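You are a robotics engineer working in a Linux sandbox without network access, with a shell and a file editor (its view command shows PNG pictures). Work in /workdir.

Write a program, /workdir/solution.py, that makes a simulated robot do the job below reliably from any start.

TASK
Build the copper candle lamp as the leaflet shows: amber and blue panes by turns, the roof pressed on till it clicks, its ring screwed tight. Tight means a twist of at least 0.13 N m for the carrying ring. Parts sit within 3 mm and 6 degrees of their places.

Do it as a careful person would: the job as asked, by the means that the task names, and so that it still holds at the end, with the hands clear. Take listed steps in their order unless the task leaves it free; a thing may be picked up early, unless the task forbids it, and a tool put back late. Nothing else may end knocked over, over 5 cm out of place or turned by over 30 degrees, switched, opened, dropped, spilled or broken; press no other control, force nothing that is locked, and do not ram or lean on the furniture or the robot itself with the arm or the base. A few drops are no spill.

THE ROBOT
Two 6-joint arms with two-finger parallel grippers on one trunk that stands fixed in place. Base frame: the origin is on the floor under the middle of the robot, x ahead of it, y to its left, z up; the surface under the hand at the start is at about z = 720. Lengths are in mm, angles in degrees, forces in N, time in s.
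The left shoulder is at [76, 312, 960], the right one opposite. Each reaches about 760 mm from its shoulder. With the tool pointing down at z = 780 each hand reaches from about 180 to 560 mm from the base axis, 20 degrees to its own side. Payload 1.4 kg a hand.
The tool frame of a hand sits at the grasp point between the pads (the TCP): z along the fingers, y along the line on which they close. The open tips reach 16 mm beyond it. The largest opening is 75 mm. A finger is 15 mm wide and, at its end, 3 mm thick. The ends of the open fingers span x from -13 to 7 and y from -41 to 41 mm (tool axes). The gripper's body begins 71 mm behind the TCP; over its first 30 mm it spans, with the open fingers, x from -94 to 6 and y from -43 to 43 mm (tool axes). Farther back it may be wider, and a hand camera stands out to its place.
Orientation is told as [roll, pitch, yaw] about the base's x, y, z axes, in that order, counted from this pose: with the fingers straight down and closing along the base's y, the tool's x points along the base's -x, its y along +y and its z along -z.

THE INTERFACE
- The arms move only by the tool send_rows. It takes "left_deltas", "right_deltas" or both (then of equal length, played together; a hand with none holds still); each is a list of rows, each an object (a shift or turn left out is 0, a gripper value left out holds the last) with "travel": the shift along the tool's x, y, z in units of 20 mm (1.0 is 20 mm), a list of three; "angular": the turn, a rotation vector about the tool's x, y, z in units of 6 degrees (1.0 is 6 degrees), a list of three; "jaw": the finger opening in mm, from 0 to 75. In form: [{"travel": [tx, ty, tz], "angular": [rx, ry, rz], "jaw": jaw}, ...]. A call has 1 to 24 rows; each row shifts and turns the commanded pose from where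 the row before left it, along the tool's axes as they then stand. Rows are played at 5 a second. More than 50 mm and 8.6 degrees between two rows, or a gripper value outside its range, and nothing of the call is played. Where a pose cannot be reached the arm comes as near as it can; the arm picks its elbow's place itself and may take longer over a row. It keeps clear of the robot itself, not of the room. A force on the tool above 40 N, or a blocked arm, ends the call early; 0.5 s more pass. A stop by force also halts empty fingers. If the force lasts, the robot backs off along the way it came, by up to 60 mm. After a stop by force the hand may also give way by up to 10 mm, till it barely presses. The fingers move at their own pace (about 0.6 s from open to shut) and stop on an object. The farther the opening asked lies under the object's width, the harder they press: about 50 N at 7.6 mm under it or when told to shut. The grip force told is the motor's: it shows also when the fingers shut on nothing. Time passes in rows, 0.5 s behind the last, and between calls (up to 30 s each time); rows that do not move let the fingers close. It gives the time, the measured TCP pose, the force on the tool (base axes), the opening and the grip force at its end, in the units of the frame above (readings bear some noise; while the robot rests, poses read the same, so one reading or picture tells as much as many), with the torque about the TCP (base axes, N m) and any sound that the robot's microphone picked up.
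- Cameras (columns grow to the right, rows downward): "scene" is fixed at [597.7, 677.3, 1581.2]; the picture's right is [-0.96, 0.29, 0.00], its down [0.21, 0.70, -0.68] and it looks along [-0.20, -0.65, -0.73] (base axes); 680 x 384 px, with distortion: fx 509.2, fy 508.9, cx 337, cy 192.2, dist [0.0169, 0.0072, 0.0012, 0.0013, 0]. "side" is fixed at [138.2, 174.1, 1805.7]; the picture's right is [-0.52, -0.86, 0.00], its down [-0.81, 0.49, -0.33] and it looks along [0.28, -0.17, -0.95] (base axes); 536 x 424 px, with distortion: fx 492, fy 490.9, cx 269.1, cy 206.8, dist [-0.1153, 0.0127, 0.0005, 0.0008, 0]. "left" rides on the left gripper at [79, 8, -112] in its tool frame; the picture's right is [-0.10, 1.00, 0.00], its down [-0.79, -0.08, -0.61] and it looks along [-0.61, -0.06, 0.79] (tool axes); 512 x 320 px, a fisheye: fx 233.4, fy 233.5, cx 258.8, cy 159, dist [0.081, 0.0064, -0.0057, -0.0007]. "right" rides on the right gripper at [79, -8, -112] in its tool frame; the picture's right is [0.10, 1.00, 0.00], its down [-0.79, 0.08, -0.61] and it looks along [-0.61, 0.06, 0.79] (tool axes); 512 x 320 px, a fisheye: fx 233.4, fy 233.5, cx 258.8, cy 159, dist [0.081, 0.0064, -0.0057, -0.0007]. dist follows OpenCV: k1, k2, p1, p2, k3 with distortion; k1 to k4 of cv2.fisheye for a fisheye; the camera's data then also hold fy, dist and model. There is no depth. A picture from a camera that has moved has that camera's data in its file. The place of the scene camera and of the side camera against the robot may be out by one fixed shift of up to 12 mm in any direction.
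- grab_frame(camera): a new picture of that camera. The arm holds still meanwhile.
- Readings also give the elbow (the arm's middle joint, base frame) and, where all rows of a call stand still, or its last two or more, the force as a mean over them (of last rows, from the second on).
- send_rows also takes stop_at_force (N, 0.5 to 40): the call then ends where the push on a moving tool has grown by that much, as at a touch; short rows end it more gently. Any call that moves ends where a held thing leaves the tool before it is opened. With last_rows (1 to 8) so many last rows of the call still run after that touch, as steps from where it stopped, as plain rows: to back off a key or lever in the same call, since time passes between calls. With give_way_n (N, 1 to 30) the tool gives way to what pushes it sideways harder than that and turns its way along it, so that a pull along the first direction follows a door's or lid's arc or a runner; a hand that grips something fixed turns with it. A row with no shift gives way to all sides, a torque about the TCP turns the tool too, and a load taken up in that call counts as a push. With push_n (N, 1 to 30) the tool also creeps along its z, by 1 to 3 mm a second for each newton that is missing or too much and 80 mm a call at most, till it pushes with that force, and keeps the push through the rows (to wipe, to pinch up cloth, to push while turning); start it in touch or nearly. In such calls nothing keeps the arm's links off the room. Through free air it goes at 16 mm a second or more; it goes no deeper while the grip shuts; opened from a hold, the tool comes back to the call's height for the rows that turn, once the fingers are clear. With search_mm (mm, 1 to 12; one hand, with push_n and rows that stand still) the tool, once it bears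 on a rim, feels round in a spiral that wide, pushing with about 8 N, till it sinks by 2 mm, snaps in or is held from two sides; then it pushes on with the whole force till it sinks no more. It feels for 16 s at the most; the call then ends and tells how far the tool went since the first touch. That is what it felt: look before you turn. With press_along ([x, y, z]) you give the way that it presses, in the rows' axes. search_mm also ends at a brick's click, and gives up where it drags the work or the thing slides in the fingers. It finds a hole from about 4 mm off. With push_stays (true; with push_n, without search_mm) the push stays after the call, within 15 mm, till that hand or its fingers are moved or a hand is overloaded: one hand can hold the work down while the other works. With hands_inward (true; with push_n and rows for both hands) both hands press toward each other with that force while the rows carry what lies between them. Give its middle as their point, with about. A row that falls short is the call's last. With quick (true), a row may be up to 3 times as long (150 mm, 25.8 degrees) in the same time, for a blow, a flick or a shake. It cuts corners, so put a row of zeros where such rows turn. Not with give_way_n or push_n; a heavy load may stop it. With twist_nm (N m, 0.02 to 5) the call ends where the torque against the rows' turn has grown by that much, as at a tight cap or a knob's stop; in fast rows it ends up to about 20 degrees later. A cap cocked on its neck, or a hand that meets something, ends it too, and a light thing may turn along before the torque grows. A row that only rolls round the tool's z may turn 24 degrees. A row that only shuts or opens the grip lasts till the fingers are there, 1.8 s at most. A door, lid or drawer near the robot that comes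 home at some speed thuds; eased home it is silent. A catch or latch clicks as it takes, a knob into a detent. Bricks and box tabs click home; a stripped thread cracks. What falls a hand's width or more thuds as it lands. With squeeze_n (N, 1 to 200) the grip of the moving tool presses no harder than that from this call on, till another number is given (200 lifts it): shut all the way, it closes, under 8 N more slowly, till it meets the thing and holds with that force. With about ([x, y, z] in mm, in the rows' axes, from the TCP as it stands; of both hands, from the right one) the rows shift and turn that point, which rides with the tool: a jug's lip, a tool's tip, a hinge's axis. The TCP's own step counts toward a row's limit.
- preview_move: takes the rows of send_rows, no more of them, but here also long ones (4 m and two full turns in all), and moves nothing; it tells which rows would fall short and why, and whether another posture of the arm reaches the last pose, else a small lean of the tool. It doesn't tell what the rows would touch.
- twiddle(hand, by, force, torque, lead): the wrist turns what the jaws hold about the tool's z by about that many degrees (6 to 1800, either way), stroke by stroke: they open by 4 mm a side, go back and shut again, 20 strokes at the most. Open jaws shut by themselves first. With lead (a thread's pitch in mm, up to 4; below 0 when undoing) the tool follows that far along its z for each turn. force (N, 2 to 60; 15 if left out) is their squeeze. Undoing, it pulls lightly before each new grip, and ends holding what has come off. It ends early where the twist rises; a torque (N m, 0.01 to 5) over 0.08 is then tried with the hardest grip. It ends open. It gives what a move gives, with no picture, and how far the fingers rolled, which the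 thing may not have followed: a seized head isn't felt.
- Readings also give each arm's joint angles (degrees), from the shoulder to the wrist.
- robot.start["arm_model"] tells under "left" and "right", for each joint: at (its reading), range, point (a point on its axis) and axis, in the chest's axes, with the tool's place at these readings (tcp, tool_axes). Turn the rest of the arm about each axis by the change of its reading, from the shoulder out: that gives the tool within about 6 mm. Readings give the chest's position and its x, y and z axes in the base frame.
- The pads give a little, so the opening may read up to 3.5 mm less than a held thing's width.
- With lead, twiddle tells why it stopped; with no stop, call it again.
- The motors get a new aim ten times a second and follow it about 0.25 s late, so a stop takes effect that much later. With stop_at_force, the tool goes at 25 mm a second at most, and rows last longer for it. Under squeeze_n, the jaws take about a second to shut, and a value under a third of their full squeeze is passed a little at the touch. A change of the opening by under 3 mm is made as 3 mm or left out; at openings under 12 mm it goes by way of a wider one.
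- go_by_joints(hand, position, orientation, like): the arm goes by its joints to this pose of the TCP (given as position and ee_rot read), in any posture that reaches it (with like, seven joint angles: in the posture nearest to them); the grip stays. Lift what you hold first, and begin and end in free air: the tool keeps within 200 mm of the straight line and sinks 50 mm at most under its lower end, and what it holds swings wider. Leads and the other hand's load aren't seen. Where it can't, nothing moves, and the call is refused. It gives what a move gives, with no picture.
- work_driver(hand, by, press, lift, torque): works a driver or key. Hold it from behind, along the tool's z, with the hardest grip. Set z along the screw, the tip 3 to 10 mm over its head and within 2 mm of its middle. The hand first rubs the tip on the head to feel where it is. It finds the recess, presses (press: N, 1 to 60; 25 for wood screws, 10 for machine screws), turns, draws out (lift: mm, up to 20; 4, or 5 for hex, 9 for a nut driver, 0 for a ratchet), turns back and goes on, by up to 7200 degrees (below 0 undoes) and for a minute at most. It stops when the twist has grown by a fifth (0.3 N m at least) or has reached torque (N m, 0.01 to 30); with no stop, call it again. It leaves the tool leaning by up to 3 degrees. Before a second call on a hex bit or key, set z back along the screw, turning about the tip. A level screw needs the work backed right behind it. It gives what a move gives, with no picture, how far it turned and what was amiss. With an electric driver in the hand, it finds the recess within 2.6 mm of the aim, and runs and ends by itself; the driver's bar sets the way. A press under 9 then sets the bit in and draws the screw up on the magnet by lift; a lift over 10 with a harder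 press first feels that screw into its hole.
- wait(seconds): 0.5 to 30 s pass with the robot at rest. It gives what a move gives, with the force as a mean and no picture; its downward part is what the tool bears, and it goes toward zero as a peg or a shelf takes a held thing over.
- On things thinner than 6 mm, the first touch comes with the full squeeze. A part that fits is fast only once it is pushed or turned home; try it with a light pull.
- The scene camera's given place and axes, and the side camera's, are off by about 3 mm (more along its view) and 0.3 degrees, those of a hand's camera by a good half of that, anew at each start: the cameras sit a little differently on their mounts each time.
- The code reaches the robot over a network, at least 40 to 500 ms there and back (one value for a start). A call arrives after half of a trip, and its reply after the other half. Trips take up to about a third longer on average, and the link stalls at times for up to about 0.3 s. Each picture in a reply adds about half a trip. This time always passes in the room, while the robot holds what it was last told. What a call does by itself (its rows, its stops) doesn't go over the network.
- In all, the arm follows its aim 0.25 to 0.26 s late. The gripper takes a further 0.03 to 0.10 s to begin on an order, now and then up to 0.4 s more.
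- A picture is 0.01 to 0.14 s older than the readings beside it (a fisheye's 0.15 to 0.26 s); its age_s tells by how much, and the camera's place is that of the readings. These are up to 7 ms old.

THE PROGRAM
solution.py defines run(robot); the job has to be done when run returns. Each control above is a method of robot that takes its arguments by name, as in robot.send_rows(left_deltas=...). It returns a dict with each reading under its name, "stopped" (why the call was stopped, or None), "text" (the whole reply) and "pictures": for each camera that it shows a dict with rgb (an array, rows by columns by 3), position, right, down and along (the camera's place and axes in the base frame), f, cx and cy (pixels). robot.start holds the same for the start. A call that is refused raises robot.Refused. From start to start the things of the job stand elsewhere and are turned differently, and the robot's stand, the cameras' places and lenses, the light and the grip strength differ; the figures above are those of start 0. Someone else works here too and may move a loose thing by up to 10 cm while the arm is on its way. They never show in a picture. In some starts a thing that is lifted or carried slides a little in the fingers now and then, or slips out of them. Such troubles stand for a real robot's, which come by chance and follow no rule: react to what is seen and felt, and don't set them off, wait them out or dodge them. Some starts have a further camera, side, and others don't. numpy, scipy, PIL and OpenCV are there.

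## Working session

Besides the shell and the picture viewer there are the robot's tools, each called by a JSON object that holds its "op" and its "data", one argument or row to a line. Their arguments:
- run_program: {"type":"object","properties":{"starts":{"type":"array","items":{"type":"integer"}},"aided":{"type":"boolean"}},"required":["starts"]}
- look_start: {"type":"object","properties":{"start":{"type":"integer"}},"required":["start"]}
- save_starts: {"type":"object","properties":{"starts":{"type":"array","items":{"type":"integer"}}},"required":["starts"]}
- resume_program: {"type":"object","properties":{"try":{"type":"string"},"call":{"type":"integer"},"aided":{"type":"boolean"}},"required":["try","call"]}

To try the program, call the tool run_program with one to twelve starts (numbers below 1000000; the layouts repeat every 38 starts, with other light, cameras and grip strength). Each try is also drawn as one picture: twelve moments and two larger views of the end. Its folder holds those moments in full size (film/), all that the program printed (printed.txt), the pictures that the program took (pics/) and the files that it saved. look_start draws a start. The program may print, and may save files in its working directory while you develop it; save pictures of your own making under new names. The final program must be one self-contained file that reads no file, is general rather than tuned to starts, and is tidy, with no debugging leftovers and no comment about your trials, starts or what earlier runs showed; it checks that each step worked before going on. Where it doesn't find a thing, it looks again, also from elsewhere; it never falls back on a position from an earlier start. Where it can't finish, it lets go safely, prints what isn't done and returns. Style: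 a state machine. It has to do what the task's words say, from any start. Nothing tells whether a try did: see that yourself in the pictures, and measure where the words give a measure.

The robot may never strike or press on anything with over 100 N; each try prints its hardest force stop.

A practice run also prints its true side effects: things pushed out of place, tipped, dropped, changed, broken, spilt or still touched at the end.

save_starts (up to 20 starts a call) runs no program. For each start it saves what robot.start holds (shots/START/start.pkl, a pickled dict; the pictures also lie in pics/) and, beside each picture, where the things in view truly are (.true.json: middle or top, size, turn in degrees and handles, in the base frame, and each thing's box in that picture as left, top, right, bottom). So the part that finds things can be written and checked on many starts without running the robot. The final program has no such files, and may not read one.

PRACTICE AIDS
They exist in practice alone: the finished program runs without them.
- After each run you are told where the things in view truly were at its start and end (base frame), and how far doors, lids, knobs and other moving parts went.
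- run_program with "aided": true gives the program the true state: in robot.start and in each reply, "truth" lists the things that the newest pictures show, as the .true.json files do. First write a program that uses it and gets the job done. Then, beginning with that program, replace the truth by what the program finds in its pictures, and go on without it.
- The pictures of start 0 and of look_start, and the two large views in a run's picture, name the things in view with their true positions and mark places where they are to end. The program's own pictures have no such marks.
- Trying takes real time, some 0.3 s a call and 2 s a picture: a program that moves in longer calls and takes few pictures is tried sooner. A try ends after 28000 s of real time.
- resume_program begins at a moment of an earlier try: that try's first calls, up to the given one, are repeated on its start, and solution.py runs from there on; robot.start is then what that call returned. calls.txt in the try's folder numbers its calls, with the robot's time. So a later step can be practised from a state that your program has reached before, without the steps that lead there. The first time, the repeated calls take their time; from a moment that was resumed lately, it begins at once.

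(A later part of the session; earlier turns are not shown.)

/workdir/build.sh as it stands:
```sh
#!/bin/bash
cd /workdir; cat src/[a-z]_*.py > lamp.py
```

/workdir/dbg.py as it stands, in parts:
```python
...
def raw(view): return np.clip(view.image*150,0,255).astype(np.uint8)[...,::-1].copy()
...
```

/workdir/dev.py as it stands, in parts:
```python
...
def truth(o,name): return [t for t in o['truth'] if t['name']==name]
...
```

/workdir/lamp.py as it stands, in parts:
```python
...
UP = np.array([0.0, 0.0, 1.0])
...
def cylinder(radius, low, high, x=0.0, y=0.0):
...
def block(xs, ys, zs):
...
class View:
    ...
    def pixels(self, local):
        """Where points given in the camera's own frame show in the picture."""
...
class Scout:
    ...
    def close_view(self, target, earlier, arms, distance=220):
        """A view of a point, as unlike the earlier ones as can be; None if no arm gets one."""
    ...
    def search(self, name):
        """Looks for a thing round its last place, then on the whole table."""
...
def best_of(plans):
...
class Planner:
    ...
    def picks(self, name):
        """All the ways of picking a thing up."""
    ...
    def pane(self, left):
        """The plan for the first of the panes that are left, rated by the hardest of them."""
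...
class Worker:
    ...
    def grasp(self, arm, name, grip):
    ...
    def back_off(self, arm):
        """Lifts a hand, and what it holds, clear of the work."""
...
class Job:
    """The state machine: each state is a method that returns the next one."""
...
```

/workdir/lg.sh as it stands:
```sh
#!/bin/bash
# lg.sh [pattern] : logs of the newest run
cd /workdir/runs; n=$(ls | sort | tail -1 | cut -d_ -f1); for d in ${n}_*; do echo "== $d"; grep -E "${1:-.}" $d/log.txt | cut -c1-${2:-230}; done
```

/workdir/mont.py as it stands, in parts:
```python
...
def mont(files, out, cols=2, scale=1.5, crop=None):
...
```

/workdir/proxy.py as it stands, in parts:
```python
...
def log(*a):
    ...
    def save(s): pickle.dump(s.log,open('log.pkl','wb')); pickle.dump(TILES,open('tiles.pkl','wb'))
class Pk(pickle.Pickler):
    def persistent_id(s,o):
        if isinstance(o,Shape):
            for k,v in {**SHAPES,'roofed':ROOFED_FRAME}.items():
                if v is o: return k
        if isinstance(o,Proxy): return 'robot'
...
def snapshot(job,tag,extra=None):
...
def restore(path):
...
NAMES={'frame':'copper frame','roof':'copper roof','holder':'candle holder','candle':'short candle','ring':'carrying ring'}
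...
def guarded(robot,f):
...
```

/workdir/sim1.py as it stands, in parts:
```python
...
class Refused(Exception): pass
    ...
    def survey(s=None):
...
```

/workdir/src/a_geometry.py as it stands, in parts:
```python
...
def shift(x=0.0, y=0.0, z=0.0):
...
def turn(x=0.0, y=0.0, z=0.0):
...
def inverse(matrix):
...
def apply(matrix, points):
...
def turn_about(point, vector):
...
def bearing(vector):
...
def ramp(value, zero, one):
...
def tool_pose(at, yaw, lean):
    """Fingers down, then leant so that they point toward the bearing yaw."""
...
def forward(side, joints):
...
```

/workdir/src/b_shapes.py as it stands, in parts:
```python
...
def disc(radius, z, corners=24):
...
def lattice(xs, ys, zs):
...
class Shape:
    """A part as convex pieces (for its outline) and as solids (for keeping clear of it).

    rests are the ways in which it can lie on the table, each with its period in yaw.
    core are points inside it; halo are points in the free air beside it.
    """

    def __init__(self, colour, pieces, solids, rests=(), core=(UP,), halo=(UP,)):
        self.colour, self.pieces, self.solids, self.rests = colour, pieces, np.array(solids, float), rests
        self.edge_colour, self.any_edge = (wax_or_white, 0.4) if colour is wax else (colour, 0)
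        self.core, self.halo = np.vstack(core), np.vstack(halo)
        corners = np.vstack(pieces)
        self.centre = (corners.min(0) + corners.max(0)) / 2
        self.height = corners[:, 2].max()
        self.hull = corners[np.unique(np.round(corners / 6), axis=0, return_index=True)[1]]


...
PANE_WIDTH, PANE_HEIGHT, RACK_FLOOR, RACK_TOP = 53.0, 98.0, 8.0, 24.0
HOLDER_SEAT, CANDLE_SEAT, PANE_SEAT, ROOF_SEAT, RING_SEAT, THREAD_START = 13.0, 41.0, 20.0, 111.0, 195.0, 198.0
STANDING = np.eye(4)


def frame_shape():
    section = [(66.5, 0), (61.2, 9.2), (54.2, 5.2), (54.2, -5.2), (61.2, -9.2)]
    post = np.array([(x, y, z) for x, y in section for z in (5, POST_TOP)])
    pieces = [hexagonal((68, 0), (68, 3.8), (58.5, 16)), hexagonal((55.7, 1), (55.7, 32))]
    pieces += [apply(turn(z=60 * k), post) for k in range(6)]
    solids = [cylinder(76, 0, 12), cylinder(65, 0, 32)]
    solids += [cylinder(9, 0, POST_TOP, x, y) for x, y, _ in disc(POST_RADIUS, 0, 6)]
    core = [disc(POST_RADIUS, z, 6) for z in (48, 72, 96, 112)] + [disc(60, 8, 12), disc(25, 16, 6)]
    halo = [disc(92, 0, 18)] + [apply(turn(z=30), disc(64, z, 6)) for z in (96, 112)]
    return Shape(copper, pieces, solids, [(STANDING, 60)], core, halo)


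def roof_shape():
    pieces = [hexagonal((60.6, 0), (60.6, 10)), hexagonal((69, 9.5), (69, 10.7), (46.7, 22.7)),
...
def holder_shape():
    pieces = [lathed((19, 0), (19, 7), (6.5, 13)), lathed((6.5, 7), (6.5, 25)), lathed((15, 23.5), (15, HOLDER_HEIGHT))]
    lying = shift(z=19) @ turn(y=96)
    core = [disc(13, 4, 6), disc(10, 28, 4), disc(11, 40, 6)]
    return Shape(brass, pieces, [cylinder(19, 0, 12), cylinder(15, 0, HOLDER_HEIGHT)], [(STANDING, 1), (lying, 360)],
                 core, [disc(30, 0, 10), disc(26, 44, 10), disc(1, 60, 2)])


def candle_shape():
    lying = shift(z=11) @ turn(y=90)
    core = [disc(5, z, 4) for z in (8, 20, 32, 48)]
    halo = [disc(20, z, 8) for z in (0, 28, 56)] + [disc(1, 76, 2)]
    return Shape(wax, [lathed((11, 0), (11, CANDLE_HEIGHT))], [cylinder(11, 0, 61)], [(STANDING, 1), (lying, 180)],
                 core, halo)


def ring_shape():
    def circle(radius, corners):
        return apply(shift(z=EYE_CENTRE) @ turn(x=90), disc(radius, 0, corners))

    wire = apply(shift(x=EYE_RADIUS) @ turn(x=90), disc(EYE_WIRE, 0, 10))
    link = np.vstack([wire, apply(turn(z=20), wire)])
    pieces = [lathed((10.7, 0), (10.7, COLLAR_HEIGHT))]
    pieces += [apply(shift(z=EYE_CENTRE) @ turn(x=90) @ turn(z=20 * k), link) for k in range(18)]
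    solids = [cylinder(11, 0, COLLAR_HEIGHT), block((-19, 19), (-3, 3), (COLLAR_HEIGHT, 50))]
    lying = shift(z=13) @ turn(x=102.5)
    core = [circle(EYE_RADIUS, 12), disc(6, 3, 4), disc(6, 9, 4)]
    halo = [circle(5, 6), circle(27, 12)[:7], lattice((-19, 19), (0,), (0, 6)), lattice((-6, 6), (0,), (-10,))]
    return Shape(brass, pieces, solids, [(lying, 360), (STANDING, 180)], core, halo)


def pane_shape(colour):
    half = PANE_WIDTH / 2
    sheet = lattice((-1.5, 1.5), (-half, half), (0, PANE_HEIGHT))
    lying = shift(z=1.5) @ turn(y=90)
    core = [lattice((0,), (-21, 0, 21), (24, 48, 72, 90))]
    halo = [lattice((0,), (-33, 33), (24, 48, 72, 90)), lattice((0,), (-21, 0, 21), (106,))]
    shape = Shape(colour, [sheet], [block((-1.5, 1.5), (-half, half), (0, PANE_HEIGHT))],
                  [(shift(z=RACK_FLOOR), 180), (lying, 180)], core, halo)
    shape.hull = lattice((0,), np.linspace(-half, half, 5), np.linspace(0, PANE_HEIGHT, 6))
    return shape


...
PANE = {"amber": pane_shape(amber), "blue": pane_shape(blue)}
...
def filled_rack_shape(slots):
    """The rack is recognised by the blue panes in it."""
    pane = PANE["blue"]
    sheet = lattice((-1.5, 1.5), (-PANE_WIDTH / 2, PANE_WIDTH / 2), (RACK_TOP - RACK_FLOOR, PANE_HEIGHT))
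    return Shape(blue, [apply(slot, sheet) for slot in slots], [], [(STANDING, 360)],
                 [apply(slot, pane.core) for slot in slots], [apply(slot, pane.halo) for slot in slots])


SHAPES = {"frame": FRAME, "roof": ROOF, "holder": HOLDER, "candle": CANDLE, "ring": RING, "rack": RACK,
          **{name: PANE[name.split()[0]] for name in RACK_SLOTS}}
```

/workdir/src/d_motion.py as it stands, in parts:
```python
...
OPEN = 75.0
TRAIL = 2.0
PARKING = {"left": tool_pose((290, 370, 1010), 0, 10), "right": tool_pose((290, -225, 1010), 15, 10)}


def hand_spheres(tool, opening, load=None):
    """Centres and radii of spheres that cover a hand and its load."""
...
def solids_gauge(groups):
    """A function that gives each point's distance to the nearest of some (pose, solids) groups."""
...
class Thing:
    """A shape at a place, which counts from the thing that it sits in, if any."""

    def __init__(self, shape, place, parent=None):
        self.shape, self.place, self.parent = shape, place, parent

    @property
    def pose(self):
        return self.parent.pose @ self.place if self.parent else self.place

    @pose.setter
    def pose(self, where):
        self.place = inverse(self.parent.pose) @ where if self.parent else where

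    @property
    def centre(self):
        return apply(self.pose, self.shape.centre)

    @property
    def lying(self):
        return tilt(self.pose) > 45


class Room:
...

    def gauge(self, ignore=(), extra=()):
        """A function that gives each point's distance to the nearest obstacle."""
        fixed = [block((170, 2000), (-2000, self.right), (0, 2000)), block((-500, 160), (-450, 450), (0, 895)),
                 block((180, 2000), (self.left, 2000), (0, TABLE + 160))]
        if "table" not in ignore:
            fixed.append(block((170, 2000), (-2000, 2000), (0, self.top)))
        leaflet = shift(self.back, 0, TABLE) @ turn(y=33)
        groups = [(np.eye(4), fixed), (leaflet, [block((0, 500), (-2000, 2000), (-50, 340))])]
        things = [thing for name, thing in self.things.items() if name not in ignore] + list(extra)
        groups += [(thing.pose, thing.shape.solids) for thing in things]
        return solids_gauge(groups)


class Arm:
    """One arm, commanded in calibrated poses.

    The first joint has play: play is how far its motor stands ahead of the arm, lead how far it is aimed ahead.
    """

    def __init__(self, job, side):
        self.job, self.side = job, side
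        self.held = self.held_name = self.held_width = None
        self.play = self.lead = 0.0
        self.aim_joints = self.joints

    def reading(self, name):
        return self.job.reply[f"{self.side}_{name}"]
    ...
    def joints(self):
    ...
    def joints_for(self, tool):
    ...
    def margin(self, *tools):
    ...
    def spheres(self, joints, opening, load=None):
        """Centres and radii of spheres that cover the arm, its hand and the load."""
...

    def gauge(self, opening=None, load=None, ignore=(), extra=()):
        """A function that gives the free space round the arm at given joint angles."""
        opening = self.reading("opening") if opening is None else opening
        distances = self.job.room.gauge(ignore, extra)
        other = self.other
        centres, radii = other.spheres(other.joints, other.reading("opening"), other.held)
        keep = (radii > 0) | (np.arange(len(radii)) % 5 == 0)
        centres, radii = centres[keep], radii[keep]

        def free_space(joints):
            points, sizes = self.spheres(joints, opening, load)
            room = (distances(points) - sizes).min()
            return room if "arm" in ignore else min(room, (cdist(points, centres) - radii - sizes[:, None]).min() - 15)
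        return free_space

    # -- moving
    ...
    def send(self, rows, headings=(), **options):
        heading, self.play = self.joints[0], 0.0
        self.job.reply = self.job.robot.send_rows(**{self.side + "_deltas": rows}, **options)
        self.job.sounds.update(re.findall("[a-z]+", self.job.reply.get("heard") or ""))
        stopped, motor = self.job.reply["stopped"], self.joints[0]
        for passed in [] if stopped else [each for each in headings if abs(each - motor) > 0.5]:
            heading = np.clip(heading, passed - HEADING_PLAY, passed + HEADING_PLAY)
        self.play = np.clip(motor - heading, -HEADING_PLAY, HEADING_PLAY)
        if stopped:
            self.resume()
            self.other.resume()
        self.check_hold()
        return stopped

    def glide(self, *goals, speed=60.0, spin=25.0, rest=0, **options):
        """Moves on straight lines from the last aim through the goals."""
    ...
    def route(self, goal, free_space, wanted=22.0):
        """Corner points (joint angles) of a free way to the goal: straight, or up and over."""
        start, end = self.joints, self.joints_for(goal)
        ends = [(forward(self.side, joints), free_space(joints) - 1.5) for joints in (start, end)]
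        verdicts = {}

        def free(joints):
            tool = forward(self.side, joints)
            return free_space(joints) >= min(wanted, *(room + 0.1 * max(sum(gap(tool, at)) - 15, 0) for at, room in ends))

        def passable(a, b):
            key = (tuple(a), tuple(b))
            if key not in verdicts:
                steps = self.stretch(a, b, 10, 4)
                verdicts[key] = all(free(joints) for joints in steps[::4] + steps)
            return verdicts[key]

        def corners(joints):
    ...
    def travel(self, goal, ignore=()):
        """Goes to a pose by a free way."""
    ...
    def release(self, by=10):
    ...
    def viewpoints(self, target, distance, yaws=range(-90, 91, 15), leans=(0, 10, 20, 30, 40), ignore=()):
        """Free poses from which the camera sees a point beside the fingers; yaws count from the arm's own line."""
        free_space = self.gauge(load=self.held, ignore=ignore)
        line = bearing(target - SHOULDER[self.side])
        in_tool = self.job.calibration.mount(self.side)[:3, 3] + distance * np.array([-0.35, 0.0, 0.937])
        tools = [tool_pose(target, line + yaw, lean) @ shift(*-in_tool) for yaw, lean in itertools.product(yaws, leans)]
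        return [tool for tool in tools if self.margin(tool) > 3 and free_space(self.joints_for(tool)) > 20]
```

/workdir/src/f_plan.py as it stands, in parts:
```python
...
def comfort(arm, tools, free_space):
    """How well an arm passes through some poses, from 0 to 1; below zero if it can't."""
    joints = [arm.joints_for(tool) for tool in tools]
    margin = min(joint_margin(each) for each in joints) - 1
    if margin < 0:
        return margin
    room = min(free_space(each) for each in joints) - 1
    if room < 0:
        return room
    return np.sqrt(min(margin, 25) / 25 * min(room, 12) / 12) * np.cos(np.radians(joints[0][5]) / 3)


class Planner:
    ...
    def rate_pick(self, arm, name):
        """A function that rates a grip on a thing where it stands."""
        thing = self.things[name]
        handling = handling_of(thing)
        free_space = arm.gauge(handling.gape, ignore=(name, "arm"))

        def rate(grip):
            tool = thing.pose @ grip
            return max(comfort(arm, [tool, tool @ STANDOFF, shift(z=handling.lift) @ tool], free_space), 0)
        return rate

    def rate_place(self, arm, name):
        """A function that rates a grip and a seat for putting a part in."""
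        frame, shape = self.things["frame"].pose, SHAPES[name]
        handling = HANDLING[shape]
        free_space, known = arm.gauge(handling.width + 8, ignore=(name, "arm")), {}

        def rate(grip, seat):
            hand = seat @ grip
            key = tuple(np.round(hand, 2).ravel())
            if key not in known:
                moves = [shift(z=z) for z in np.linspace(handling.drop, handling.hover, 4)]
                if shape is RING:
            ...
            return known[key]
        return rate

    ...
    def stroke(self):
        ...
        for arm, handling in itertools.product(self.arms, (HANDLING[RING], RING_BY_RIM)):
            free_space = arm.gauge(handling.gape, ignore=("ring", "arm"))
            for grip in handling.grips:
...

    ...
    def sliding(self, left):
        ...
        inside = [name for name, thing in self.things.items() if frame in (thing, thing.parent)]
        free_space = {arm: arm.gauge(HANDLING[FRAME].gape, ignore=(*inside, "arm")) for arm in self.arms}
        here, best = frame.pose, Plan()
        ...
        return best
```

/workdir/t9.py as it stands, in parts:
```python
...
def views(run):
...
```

View /workdir/shots/12/pics/000_scene.png

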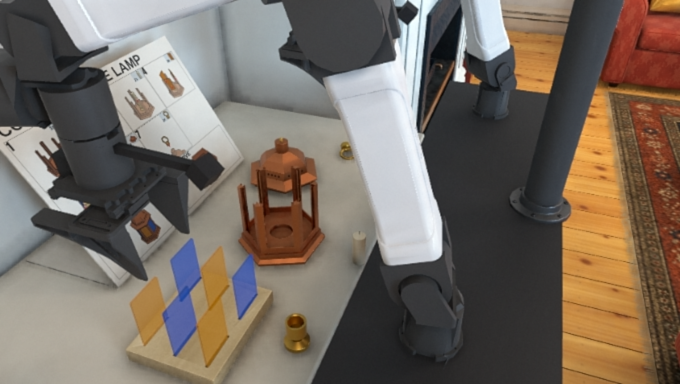

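```bash
cd /workdir && cat > tmp/ed.py <<'E'
def sub(path, *pairs):
    s=open('/workdir/src/'+path).read()
    for a,b in zip(pairs[::2],pairs[1::2]):
        assert s.count(a)==1,(path,s.count(a),a)
        s=s.replace(a,b)
    open('/workdir/src/'+path,'w').write(s)
E
cat > tmp/e1.py <<'E'
from ed import sub
sub('d_motion.py',
'''PARKING = {"left": tool_pose((290, 370, 1010), 0, 10), "right": tool_pose((290, -225, 1010), 15, 10)}
''','''TRUNK = [block((-500, 160), (-450, 450), (850, 895)), block((-500, 130), (-450, 450), (0, 895))]
BODY_GUARD = [block((-500, 176), (-450, 450), (850, 900))] + [cylinder(70, 900, 1040, x, y) for x, y, _ in SHOULDER.values()]
''',
'''        fixed = [block((170, 2000), (-2000, self.right), (0, 2000)), block((-500, 160), (-450, 450), (0, 895)),
                 block((180, 2000), (self.left, 2000), (0, TABLE + 160))]
''','''        fixed = TRUNK + [block((170, 2000), (-2000, self.right), (0, 2000)), block((180, 2000), (self.left, 2000), (0, TABLE + 160))]
''',
'''    def gauge(self, ignore=(), extra=()):''','''    def gauge(self, ignore=()):''',
'''        things = [thing for name, thing in self.things.items() if name not in ignore] + list(extra)
        groups += [(thing.pose, thing.shape.solids) for thing in things]
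''','''        groups += [(thing.pose, thing.shape.solids) for name, thing in self.things.items() if name not in ignore]
''',
'''    The first joint has play: play is how far its motor stands ahead of the arm, lead how far it is aimed ahead.
''','''    The first joint has play: play is how far its motor stands ahead of the arm, lead how far it is aimed ahead.
    mishaps are the poses at which something went wrong lately.
''',
'''        self.aim_joints = self.joints

    def reading''','''        self.aim_joints, self.mishaps = self.joints, []

    def reading''',
'''    def gauge(self, opening=None, load=None, ignore=(), extra=()):
        """A function that gives the free space round the arm at given joint angles."""
        opening = self.reading("opening") if opening is None else opening
        distances = self.job.room.gauge(ignore, extra)
        other = self.other
        centres, radii = other.spheres(other.joints, other.reading("opening"), other.held)
        keep = (radii > 0) | (np.arange(len(radii)) % 5 == 0)
        centres, radii = centres[keep], radii[keep]

        def free_space(joints):
            points, sizes = self.spheres(joints, opening, load)
            room = (distances(points) - sizes).min()
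            return room if "arm" in ignore else min(room, (cdist(points, centres) - radii - sizes[:, None]).min() - 15)
        return free_space
''','''    def gauge(self, opening=None, load=None, ignore=(), alone=False):
        """A function that gives the free space round the arm at given joint angles; alone, the other arm is parked.

        The robot keeps its wrists well apart and its hands off its body, so these count with more room.
        """
        opening = self.reading("opening") if opening is None else opening
        distances, guard, other = self.job.room.gauge(ignore), solids_gauge([(np.eye(4), BODY_GUARD)]), self.other
        centres, radii = other.spheres(other.joints_for(other.parking) if alone else other.joints, OPEN, other.held)
        keep = (radii > 0) | (np.arange(len(radii)) % 5 == 0)
        centres, radii = centres[keep], np.where(radii > 30, 62, radii)[keep]
        hand, hand_sizes = hand_spheres(np.eye(4), opening)

        def free_space(joints):
            points, sizes = self.spheres(joints, opening, load)
            to_arm = (cdist(points, centres) - radii - np.where(sizes > 30, 62, sizes)[:, None]).min() - 10
            to_body = (guard(apply(forward(self.side, joints), hand)) - hand_sizes).min()
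            return min((distances(points) - sizes).min(), to_arm, to_body)
        return free_space

    def shuns(self, tool):
        """How near a pose is to that of a mishap, from 0 to 1."""
        return max((ramp(sum(gap(tool, mishap)), 45, 15) for mishap in self.mishaps), default=0)
''',
'''        stopped, motor = self.job.reply["stopped"], self.joints[0]
''','''        stopped = self.job.reply["stopped"] or next((key for key in self.job.reply if "out of reach" in key), None)
        motor = self.joints[0]
''',
'''        verdicts = {}

        def free(joints):
            tool = forward(self.side, joints)
            return free_space(joints) >= min(wanted, *(room + 0.1 * max(sum(gap(tool, at)) - 15, 0) for at, room in ends))
''','''        shunned, verdicts = max(0.3, self.shuns(self.pose), self.shuns(goal)) + 0.1, {}

        def free(joints):
            tool = forward(self.side, joints)
            needed = min(wanted, *(room + 0.1 * max(sum(gap(tool, at)) - 15, 0) for at, room in ends))
            return free_space(joints) >= needed and self.shuns(tool) < shunned
''',
'''    @property
    def parked(self):
        return gap(self.pose, PARKING[self.side])[0] < 25

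    def park(self):
        if not self.parked:
            self.travel(PARKING[self.side])
''','''    @property
    def parking(self):
        """Where the hand is out of the other's way, as far out as the room allows."""
        at = np.array([290, 370 if self.side == "left" else max(self.job.room.right + 80, -350), 1030])
        return tool_pose(at, bearing(at - SHOULDER[self.side]), 10)

    @property
    def parked(self):
        return gap(self.pose, self.parking)[0] < 25

    def park(self):
        if not self.parked:
            self.travel(self.parking)
''',
'''        return [tool for tool in tools if self.margin(tool) > 3 and free_space(self.joints_for(tool)) > 20]''',
'''        return [tool for tool in tools if self.margin(tool) > 3 and free_space(self.joints_for(tool)) > 20 and not self.shuns(tool)]''',
)
sub('f_plan.py',
'''    return np.sqrt(min(margin, 25) / 25 * min(room, 12) / 12) * np.cos(np.radians(joints[0][5]) / 3)
''','''    untried = 1 - 0.8 * max(map(arm.shuns, tools))
    return untried * np.sqrt(min(margin, 25) / 25 * min(room, 12) / 12) * np.cos(np.radians(joints[0][5]) / 3)
''',
'arm.gauge(handling.gape, ignore=(name, "arm"))','arm.gauge(handling.gape, ignore=(name,), alone=True)',
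'arm.gauge(handling.width + 8, ignore=(name, "arm"))','arm.gauge(handling.width + 8, ignore=(name,), alone=True)',
'arm.gauge(handling.gape, ignore=("ring", "arm"))','arm.gauge(handling.gape, ignore=("ring",), alone=True)',
'ignore=(*inside, "arm"))','ignore=inside, alone=True)',
)
E
cd tmp && python3 e1.py && cd .. && grep -n "PARKING\|extra" src/*.py *.py | grep -v "^lamp\|^t[0-9]"
```

```text
proxy.py:38:def snapshot(job,tag,extra=None):
proxy.py:40:    try: Pk(open('snap_%s.pkl'%tag,'wb')).dump((job,P.n,extra))
proxy.py:44:    job,n,extra=Up(open(path,'rb')).load()
proxy.py:46:    return job,extra
```

```bash
cd /workdir && cat > tmp/e2.py <<'E'
from ed import sub
sub('d_motion.py',
'''        centres, radii = centres[keep], np.where(radii > 30, 62, radii)[keep]
''','''        centres, radii = centres[keep], radii[keep]
''',
'''            to_arm = (cdist(points, centres) - radii - np.where(sizes > 30, 62, sizes)[:, None]).min() - 10
            to_body = (guard(apply(forward(self.side, joints), hand)) - hand_sizes).min()
            return min((distances(points) - sizes).min(), to_arm, to_body)
''','''            to_arm = cdist(points, centres) - radii - sizes[:, None] - 15
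            to_wrists = to_arm - WRIST_GUARD * (radii > 30) - WRIST_GUARD * (sizes > 30)[:, None]
            to_body = guard(apply(forward(self.side, joints), hand)) - hand_sizes
            return min((distances(points) - sizes).min(), to_arm.min(), max(min(to_wrists.min(), to_body.min()), 0))
''',
'''TRAIL = 2.0
''','''TRAIL = 2.0
WRIST_GUARD = 27.0
''')
sub('b_shapes.py',
'''    core are points inside it; halo are points in the free air beside it.
    """

    def __init__(self, colour, pieces, solids, rests=(), core=(UP,), halo=(UP,)):
        self.colour, self.pieces, self.solids, self.rests = colour, pieces, np.array(solids, float), rests
''','''    core are points inside it; halo are points in the free air beside it.
    twins are the turns that leave it as it is.
    """

    def __init__(self, colour, pieces, solids, rests=(), core=(UP,), halo=(UP,), twins=(np.eye(4),)):
        self.colour, self.pieces, self.solids, self.rests, self.twins = colour, pieces, np.array(solids, float), rests, twins
''',
'''STANDING = np.eye(4)
''','''STANDING = np.eye(4)
SPINS = [turn(z=yaw) for yaw in range(0, 360, 3)]
''',
'''    lying = shift(z=19) @ turn(y=96)''','''    lying = shift(z=19) @ turn(x=96)''',
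'''[disc(30, 0, 10), disc(26, 44, 10), disc(1, 60, 2)])''','''[disc(30, 0, 10), disc(26, 44, 10), disc(1, 60, 2)], SPINS)''',
'''    lying = shift(z=11) @ turn(y=90)''','''    lying = shift(z=11) @ turn(x=90)''',
'''                 core, halo)


def ring_shape''','''                 core, halo, SPINS)


def ring_shape''',
'''[(lying, 360), (STANDING, 180)], core, halo)''','''[(lying, 360), (STANDING, 180)], core, halo, [STANDING, turn(z=180)])''',
'''    core = [lattice((0,), (-21, 0, 21), (24, 48, 72, 90))]
    halo = [lattice((0,), (-33, 33), (24, 48, 72, 90)), lattice((0,), (-21, 0, 21), (106,))]
    shape = Shape(colour, [sheet], [block((-1.5, 1.5), (-half, half), (0, PANE_HEIGHT))],
                  [(shift(z=RACK_FLOOR), 180), (lying, 180)], core, halo)
''','''    core = [lattice((0,), (-23, 0, 23), (4, 26, 49, 72, 94))]
    halo = [lattice((0,), (-31, 31), (4, 26, 49, 72, 94)), lattice((0,), (-23, 0, 23), (-5, 103))]
    twins = [turn_about((0, 0, PANE_HEIGHT / 2), axis) for axis in np.vstack([np.zeros(3), np.eye(3) * 180])]
    shape = Shape(colour, [sheet], [block((-1.5, 1.5), (-half, half), (0, PANE_HEIGHT))], [(lying, 180)], core, halo, twins)
''',
'''    pane = PANE["blue"]
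    sheet = lattice((-1.5, 1.5), (-PANE_WIDTH / 2, PANE_WIDTH / 2), (RACK_TOP - RACK_FLOOR, PANE_HEIGHT))
    return Shape(blue, [apply(slot, sheet) for slot in slots], [], [(STANDING, 360)],
                 [apply(slot, pane.core) for slot in slots], [apply(slot, pane.halo) for slot in slots])
''','''    sheet = lattice((-1.5, 1.5), (-PANE_WIDTH / 2, PANE_WIDTH / 2), (RACK_TOP - RACK_FLOOR, PANE_HEIGHT))
    core = lattice((0,), (-21, 0, 21), (24, 48, 72, 90))
    halo = np.vstack([lattice((0,), (-33, 33), (24, 48, 72, 90)), lattice((0,), (-21, 0, 21), (106,))])
    pieces, cores, halos = ([apply(slot, points) for slot in slots] for points in (sheet, core, halo))
    return Shape(blue, pieces, [], [(STANDING, 360)], cores, halos)
''')
E
cd tmp && python3 e2.py && cd .. && ./build.sh && cat > solution.py <<'E'
import sys; sys.path.insert(0,'/workdir')
from proxy import *
def body(p):
    """drops each part during its lift, then takes views of the place"""
    job=Job(p); job.survey(); rng=np.random.default_rng(int(p.start['left_position'][0]*10)); data=[]
    for name in ('candle','holder','amber pane 1','blue pane 2','amber pane 3','blue pane 1'):
        try:
            plan=best_of(job.planner.picks(name)); arm=plan.arm
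            if not arm: continue
            for attempt in range(2):
                try: job.worker.grasp(arm,name,plan.grip); break
                except Lost as e: job.worker.back_off(arm); job.scout.search(name); plan=best_of(job.planner.picks(name)); arm=plan.arm
            h=rng.uniform(25,70); thing=job.things[name]
            arm.glide(shift(z=h)@arm.aim); arm.release(8); job.worker.back_off(arm); views=[]
            for _ in range(5):
                views+=filter(None,[job.scout.close_view(thing.centre*[1,1,0]+740*UP,views,job.arms.values(),250)])
            snapshot(job,'drop%d'%p.n,(name,views,dict(p.truth)))
            tr=[t for t in p.truth[NAMES.get(name,name.rsplit(' ',1)[0])]]
            log('DROP',name,'h %.0f'%h,thing.centre.round(),[(t['centre'],t['yaw'],t['tilt']) for t in tr if t['tilt']>3 or len(tr)==1])
        except Trouble as e: log('trouble',name,e)
def run(robot): guarded(robot,body)
E
sed -i 's/^class Pk(pickle.Pickler):/class Pk(pickle.Pickler):/' proxy.py; python3 sim1.py 12 4
```

```text
12  hrL0.37 !Setback: no hand can put the candle in !Setback: no hand can put the candle in !Setback: no hand can put the candle in !Setback: no hand can put the candle in !Setback: no hand can put the candle in !Setback: no hand can put the candle in !Setback: no hand can put the candle in !Not done: the candle is not put in; the amber pane 1 is not put in; the amber pane 2 is not put in; the amber pane 3 is not put in; the blue pane 1 is not put in; the blue pane 2 is not put in; the blue pane 3 is not put in; the roof is not put in; the ring is not put in; the ring is not screwed tight strokes 0 rows 157 33s
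4  hrL0.49 ceL0.99 SLIDE:feR0.46 a1L0.46 a2L0.46 a3L0.46 b1L0.48 b2L0.48 b3L0.50 rfR1.00 !pressL10 MOVE:rgR0.23 rgR0.63* !The lamp is built. strokes 12 rows 1841 45s
```

{"op": "run_program", "data": {
  "starts": [0,6,9,20],
  "aided": true
}}

```text
start 0: the program ran to its end; ended at 341 s after 210 calls; force stops 0; side effects: none; picture: runs/033_start0/film.png
truly, at the start (base frame, mm): copper frame middle [460.0, -56.0, 780.0], turned -146.0 degrees; candle holder middle [440.0, -229.0, 743.0], turned 93.0 degrees; short candle middle [370.0, 97.0, 750.0], turned 65.0 degrees; amber pane middle [509.0, 236.0, 777.0], turned -113.0 degrees; blue pane middle [474.0, 157.0, 777.0], turned -113.0 degrees; amber pane middle [520.0, 137.0, 777.0], turned -113.0 degrees; blue pane middle [554.0, 216.0, 777.0], turned -113.0 degrees; amber pane middle [600.0, 196.0, 777.0], turned -113.0 degrees; blue pane middle [566.0, 117.0, 777.0], turned -113.0 degrees; copper roof middle [572.0, -253.0, 765.0], turned -90.0 degrees; carrying ring middle [460.0, -386.0, 728.0], turned 161.0 degrees; button peg middle [440.0, 440.0, 748.0], turned 180.0 degrees; button peg middle [490.0, 440.0, 748.0], turned 180.0 degrees; cedar rail middle [545.0, 440.0, 801.0], turned -90.0 degrees; drilled stile middle [390.0, 700.0, 738.0], turned -90.0 degrees; rail rack middle [525.0, 440.0, 733.0], turned -90.0 degrees
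truly, at the end (base frame, mm): copper frame middle [460.0, -56.0, 780.0], turned -146.0 degrees; candle holder middle [383.0, -225.0, 737.0], turned 82.0 degrees; short candle middle [368.0, 96.0, 750.0], turned 66.0 degrees; amber pane middle [545.0, 217.0, 749.0], turned -113.0 degrees; blue pane middle [474.0, 157.0, 777.0], turned -113.0 degrees; amber pane middle [520.0, 137.0, 777.0], turned -113.0 degrees; blue pane middle [589.0, 199.0, 749.0], turned -111.0 degrees; amber pane middle [631.0, 185.0, 745.0], turned -102.0 degrees; blue pane middle [566.0, 117.0, 777.0], turned -113.0 degrees; copper roof middle [572.0, -253.0, 765.0], turned -90.0 degrees; carrying ring middle [460.0, -386.0, 728.0], turned 161.0 degrees; pane rack middle [537.0, 176.0, 732.0], turned -113.0 degrees; candle lamp leaflet middle [766.0, -37.0, 853.0], turned -90.0 degrees; cedar rail middle [545.0, 440.0, 801.0], turned -90.0 degrees; cedar rail middle [605.0, 440.0, 801.0], turned -90.0 degrees; button peg middle [490.0, 440.0, 748.0], turned 180.0 degrees

start 6: the program ran to its end; ended at 299 s after 184 calls; force stops 0; side effects: none; picture: runs/033_start6/film.png
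truly, at the start (base frame, mm): copper frame middle [345.0, 73.0, 780.0], turned -102.0 degrees; candle holder middle [508.0, 159.0, 743.0], turned 102.0 degrees; short candle middle [285.0, 294.0, 750.0], turned -131.0 degrees; amber pane middle [409.0, 384.0, 777.0], turned -101.0 degrees; blue pane middle [393.0, 300.0, 777.0], turned -101.0 degrees; amber pane middle [442.0, 290.0, 777.0], turned -101.0 degrees; blue pane middle [458.0, 374.0, 777.0], turned -101.0 degrees; amber pane middle [507.0, 365.0, 777.0], turned -101.0 degrees; blue pane middle [491.0, 280.0, 777.0], turned -101.0 degrees; copper roof middle [474.0, -146.0, 765.0], turned -90.0 degrees; carrying ring middle [262.0, -221.0, 728.0], turned 102.0 degrees; pane rack middle [450.0, 332.0, 732.0], turned -101.0 degrees; button peg middle [340.0, 590.0, 748.0], turned 180.0 degrees; button peg middle [390.0, 590.0, 748.0], turned 180.0 degrees; cedar rail middle [445.0, 590.0, 801.0], turned -90.0 degrees; rail rack middle [425.0, 590.0, 733.0], turned -90.0 degrees
truly, at the end (base frame, mm): copper frame middle [345.0, 73.0, 780.0], turned -102.0 degrees; candle holder middle [455.0, 178.0, 737.0], turned 66.0 degrees; short candle middle [285.0, 292.0, 750.0], turned -131.0 degrees; amber pane middle [409.0, 384.0, 777.0], turned -101.0 degrees; blue pane middle [393.0, 300.0, 777.0], turned -101.0 degrees; amber pane middle [442.0, 290.0, 777.0], turned -101.0 degrees; blue pane middle [460.0, 382.0, 784.0], turned -101.0 degrees; amber pane middle [559.0, 358.0, 736.0], turned -100.0 degrees; blue pane middle [518.0, 279.0, 743.0], turned -92.0 degrees; copper roof middle [474.0, -146.0, 765.0], turned -90.0 degrees; carrying ring middle [262.0, -221.0, 728.0], turned 102.0 degrees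; pane rack middle [450.0, 332.0, 732.0], turned -101.0 degrees; candle lamp leaflet middle [660.0, 100.0, 853.0], turned -90.0 degrees; cedar rail middle [505.0, 590.0, 801.0], turned -90.0 degrees; cedar rail middle [445.0, 590.0, 801.0], turned -90.0 degrees; button peg middle [390.0, 590.0, 748.0], turned 180.0 degrees

start 9: the program ran to its end; ended at 261 s after 190 calls; force stops 0; side effects: none; picture: runs/033_start9/film.png
truly, at the start (base frame, mm): copper frame middle [491.0, 27.0, 780.0], turned 49.0 degrees; candle holder middle [448.0, -167.0, 743.0], turned -89.0 degrees; short candle middle [324.0, 113.0, 750.0], turned 92.0 degrees; amber pane middle [494.0, 362.0, 777.0], turned -106.0 degrees; blue pane middle [470.0, 279.0, 777.0], turned -106.0 degrees; amber pane middle [518.0, 266.0, 777.0], turned -106.0 degrees; blue pane middle [542.0, 349.0, 777.0], turned -106.0 degrees; amber pane middle [590.0, 335.0, 777.0], turned -106.0 degrees; blue pane middle [567.0, 252.0, 777.0], turned -106.0 degrees; copper roof middle [575.0, -180.0, 765.0], turned -90.0 degrees; carrying ring middle [379.0, -215.0, 728.0], turned -80.0 degrees; pane rack middle [530.0, 307.0, 732.0], turned -106.0 degrees; button peg middle [440.0, 540.0, 748.0], turned 180.0 degrees; button peg middle [490.0, 540.0, 748.0], turned 180.0 degrees; cedar rail middle [545.0, 540.0, 801.0], turned -90.0 degrees; rail rack middle [525.0, 540.0, 733.0], turned -90.0 degrees
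truly, at the end (base frame, mm): copper frame middle [491.0, 27.0, 780.0], turned 49.0 degrees; candle holder middle [410.0, -115.0, 737.0], turned -153.0 degrees; short candle middle [322.0, 112.0, 750.0], turned 92.0 degrees; amber pane middle [539.0, 350.0, 749.0], turned -105.0 degrees; blue pane middle [470.0, 279.0, 777.0], turned -106.0 degrees; amber pane middle [518.0, 266.0, 777.0], turned -106.0 degrees; blue pane middle [590.0, 336.0, 751.0], turned -108.0 degrees; amber pane middle [643.0, 322.0, 735.0], turned -106.0 degrees; blue pane middle [616.0, 229.0, 736.0], turned -108.0 degrees; copper roof middle [575.0, -180.0, 765.0], turned -90.0 degrees; carrying ring middle [379.0, -215.0, 728.0], turned -80.0 degrees; pane rack middle [530.0, 307.0, 732.0], turned -106.0 degrees; candle lamp leaflet middle [763.0, 19.0, 853.0], turned -91.0 degrees; cedar rail middle [545.0, 540.0, 801.0], turned -90.0 degrees; cedar rail middle [605.0, 540.0, 801.0], turned -90.0 degrees; button peg middle [490.0, 540.0, 748.0], turned 180.0 degrees

start 20: the program ran to its end; ended at 311 s after 188 calls; force stops 0; side effects: tl cup on the floor; picture: runs/033_start20/film.png
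truly, at the start (base frame, mm): copper frame middle [516.0, 0.0, 780.0], turned -86.0 degrees; candle holder middle [354.0, -42.0, 743.0], turned -175.0 degrees; short candle middle [407.0, -22.0, 750.0], turned 139.0 degrees; amber pane middle [406.0, 283.0, 777.0], turned -80.0 degrees; blue pane middle [422.0, 199.0, 777.0], turned -80.0 degrees; amber pane middle [471.0, 207.0, 777.0], turned -80.0 degrees; blue pane middle [456.0, 292.0, 777.0], turned -80.0 degrees; amber pane middle [505.0, 301.0, 777.0], turned -80.0 degrees; blue pane middle [520.0, 216.0, 777.0], turned -80.0 degrees; copper roof middle [617.0, -252.0, 765.0], turned -52.0 degrees; carrying ring middle [427.0, -260.0, 728.0], turned -138.0 degrees; button peg middle [440.0, 490.0, 748.0], turned 180.0 degrees; button peg middle [490.0, 490.0, 748.0], turned 180.0 degrees; cedar rail middle [545.0, 490.0, 801.0], turned -90.0 degrees; drilled stile middle [390.0, 750.0, 738.0], turned -90.0 degrees; rail rack middle [525.0, 490.0, 733.0], turned -90.0 degrees
truly, at the end (base frame, mm): copper frame middle [516.0, 0.0, 780.0], turned -86.0 degrees; candle holder middle [183.0, -184.0, 17.0], turned 159.0 degrees; short candle middle [405.0, -23.0, 750.0], turned 138.0 degrees; amber pane middle [408.0, 277.0, 783.0], turned -80.0 degrees; blue pane middle [422.0, 199.0, 777.0], turned -80.0 degrees; amber pane middle [471.0, 207.0, 777.0], turned -80.0 degrees; blue pane middle [482.0, 297.0, 783.0], turned -80.0 degrees; amber pane middle [508.0, 302.0, 777.0], turned -80.0 degrees; blue pane middle [569.0, 228.0, 736.0], turned -79.0 degrees; copper roof middle [617.0, -252.0, 765.0], turned -52.0 degrees; carrying ring middle [427.0, -260.0, 728.0], turned -138.0 degrees; pane rack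 middle [463.0, 250.0, 732.0], turned -80.0 degrees; candle lamp leaflet middle [751.0, 110.0, 853.0], turned -85.0 degrees; cedar rail middle [545.0, 490.0, 801.0], turned -90.0 degrees; button peg middle [490.0, 490.0, 748.0], turned 180.0 degrees; cedar rail middle [605.0, 490.0, 801.0], turned -90.0 degrees
```

```bash
cd /workdir && ./lg.sh "DROP|trouble|Traceback|Error" 260; cat > t47.py <<'E'
from proxy import *
ims=[]
import sys
for f in sorted(glob.glob('runs/033*/snap_drop*.pkl'),key=lambda f:(f.split('/')[1],int(f.split('drop')[1][:-4]))):
    job,(name,views,truth)=restore(f)
    if sys.argv[1] not in name: continue
    ts=truth[NAMES.get(name,name.rsplit(' ',1)[0])]; c=job.things[name].centre*[1,1,0]+750*UP
    if len(ts)==1: c=np.array(ts[0]['centre'])
    for v in views[:int(sys.argv[2])]:
        u=v.pixels(apply(inverse(v.camera),c)); r=int(sys.argv[3])
        im=cv2.getRectSubPix(raw(v),(2*r,2*r),tuple(map(float,u))); ims.append(im)
mont(ims,'tmp/m.png',int(sys.argv[4]),float(sys.argv[5]))
E
python3 t47.py pane 2 100 8 1
```

```text
== 033_start0
[70] DROP candle h 32 [363.  98. 748.] [([368.0, 96.0, 750.0], 66.0, 0)]
[98] DROP holder h 66 [ 440. -224.  741.] [([383.0, -225.0, 737.0], 82.0, 96)]
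[123] DROP amber pane 1 h 40 [590. 206. 773.] []
[160] DROP blue pane 2 h 58 [545. 225. 774.] []
[187] DROP amber pane 3 h 69 [497. 244. 775.] [([546.0, 217.0, 749.0], -113.0, 86), ([631.0, 185.0, 745.0], -102.0, 90)]
[210] DROP blue pane 1 h 34 [558. 125. 774.] [([589.0, 199.0, 749.0], -111.0, 86)]
== 033_start20
[70] DROP candle h 62 [398. -19. 748.] [([405.0, -23.0, 750.0], 138.0, 0)]
[94] DROP holder h 48 [350. -36. 742.] [([183.0, -184.0, 17.0], 159.0, 96)]
[120] DROP amber pane 1 h 29 [496. 305. 776.] []
[142] DROP blue pane 2 h 28 [448. 296. 776.] [([482.0, 297.0, 783.0], -80.0, 34)]
[165] DROP amber pane 3 h 63 [401. 287. 779.] [([408.0, 277.0, 783.0], -80.0, 9), ([508.0, 302.0, 777.0], -80.0, 4)]
[188] DROP blue pane 1 h 34 [513. 220. 775.] [([482.0, 297.0, 783.0], -80.0, 34), ([569.0, 228.0, 736.0], -79.0, 107)]
== 033_start6
[66] DROP candle h 43 [286. 296. 748.] [([285.0, 292.0, 750.0], -131.0, 0)]
[91] DROP holder h 28 [510. 158. 741.] [([455.0, 178.0, 737.0], 66.0, 96)]
[114] DROP amber pane 1 h 27 [509. 366. 777.] [([559.0, 358.0, 736.0], -100.0, 107)]
[136] DROP blue pane 2 h 46 [460. 376. 777.] [([460.0, 382.0, 784.0], -101.0, 10)]
[159] DROP amber pane 3 h 43 [413. 385. 778.] [([559.0, 358.0, 736.0], -100.0, 107)]
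[184] DROP blue pane 1 h 60 [491. 281. 776.] [([460.0, 382.0, 784.0], -101.0, 10), ([518.0, 279.0, 743.0], -92.0, 113)]
== 033_start9
[69] DROP candle h 28 [322. 118. 751.] [([322.0, 112.0, 750.0], 92.0, 0)]
[99] DROP holder h 37 [ 448. -166.  744.] [([410.0, -115.0, 737.0], -153.0, 96)]
[121] DROP amber pane 1 h 32 [584. 344. 775.] [([639.0, 324.0, 736.0], -105.0, 107)]
[143] DROP blue pane 2 h 38 [536. 357. 776.] [([587.0, 337.0, 752.0], -108.0, 83)]
[166] DROP amber pane 3 h 68 [488. 370. 775.] [([539.0, 350.0, 749.0], -105.0, 85), ([643.0, 322.0, 735.0], -106.0, 106)]
[190] DROP blue pane 1 h 70 [562. 260. 775.] [([590.0, 336.0, 751.0], -108.0, 83), ([616.0, 229.0, 736.0], -108.0, 106)]
```

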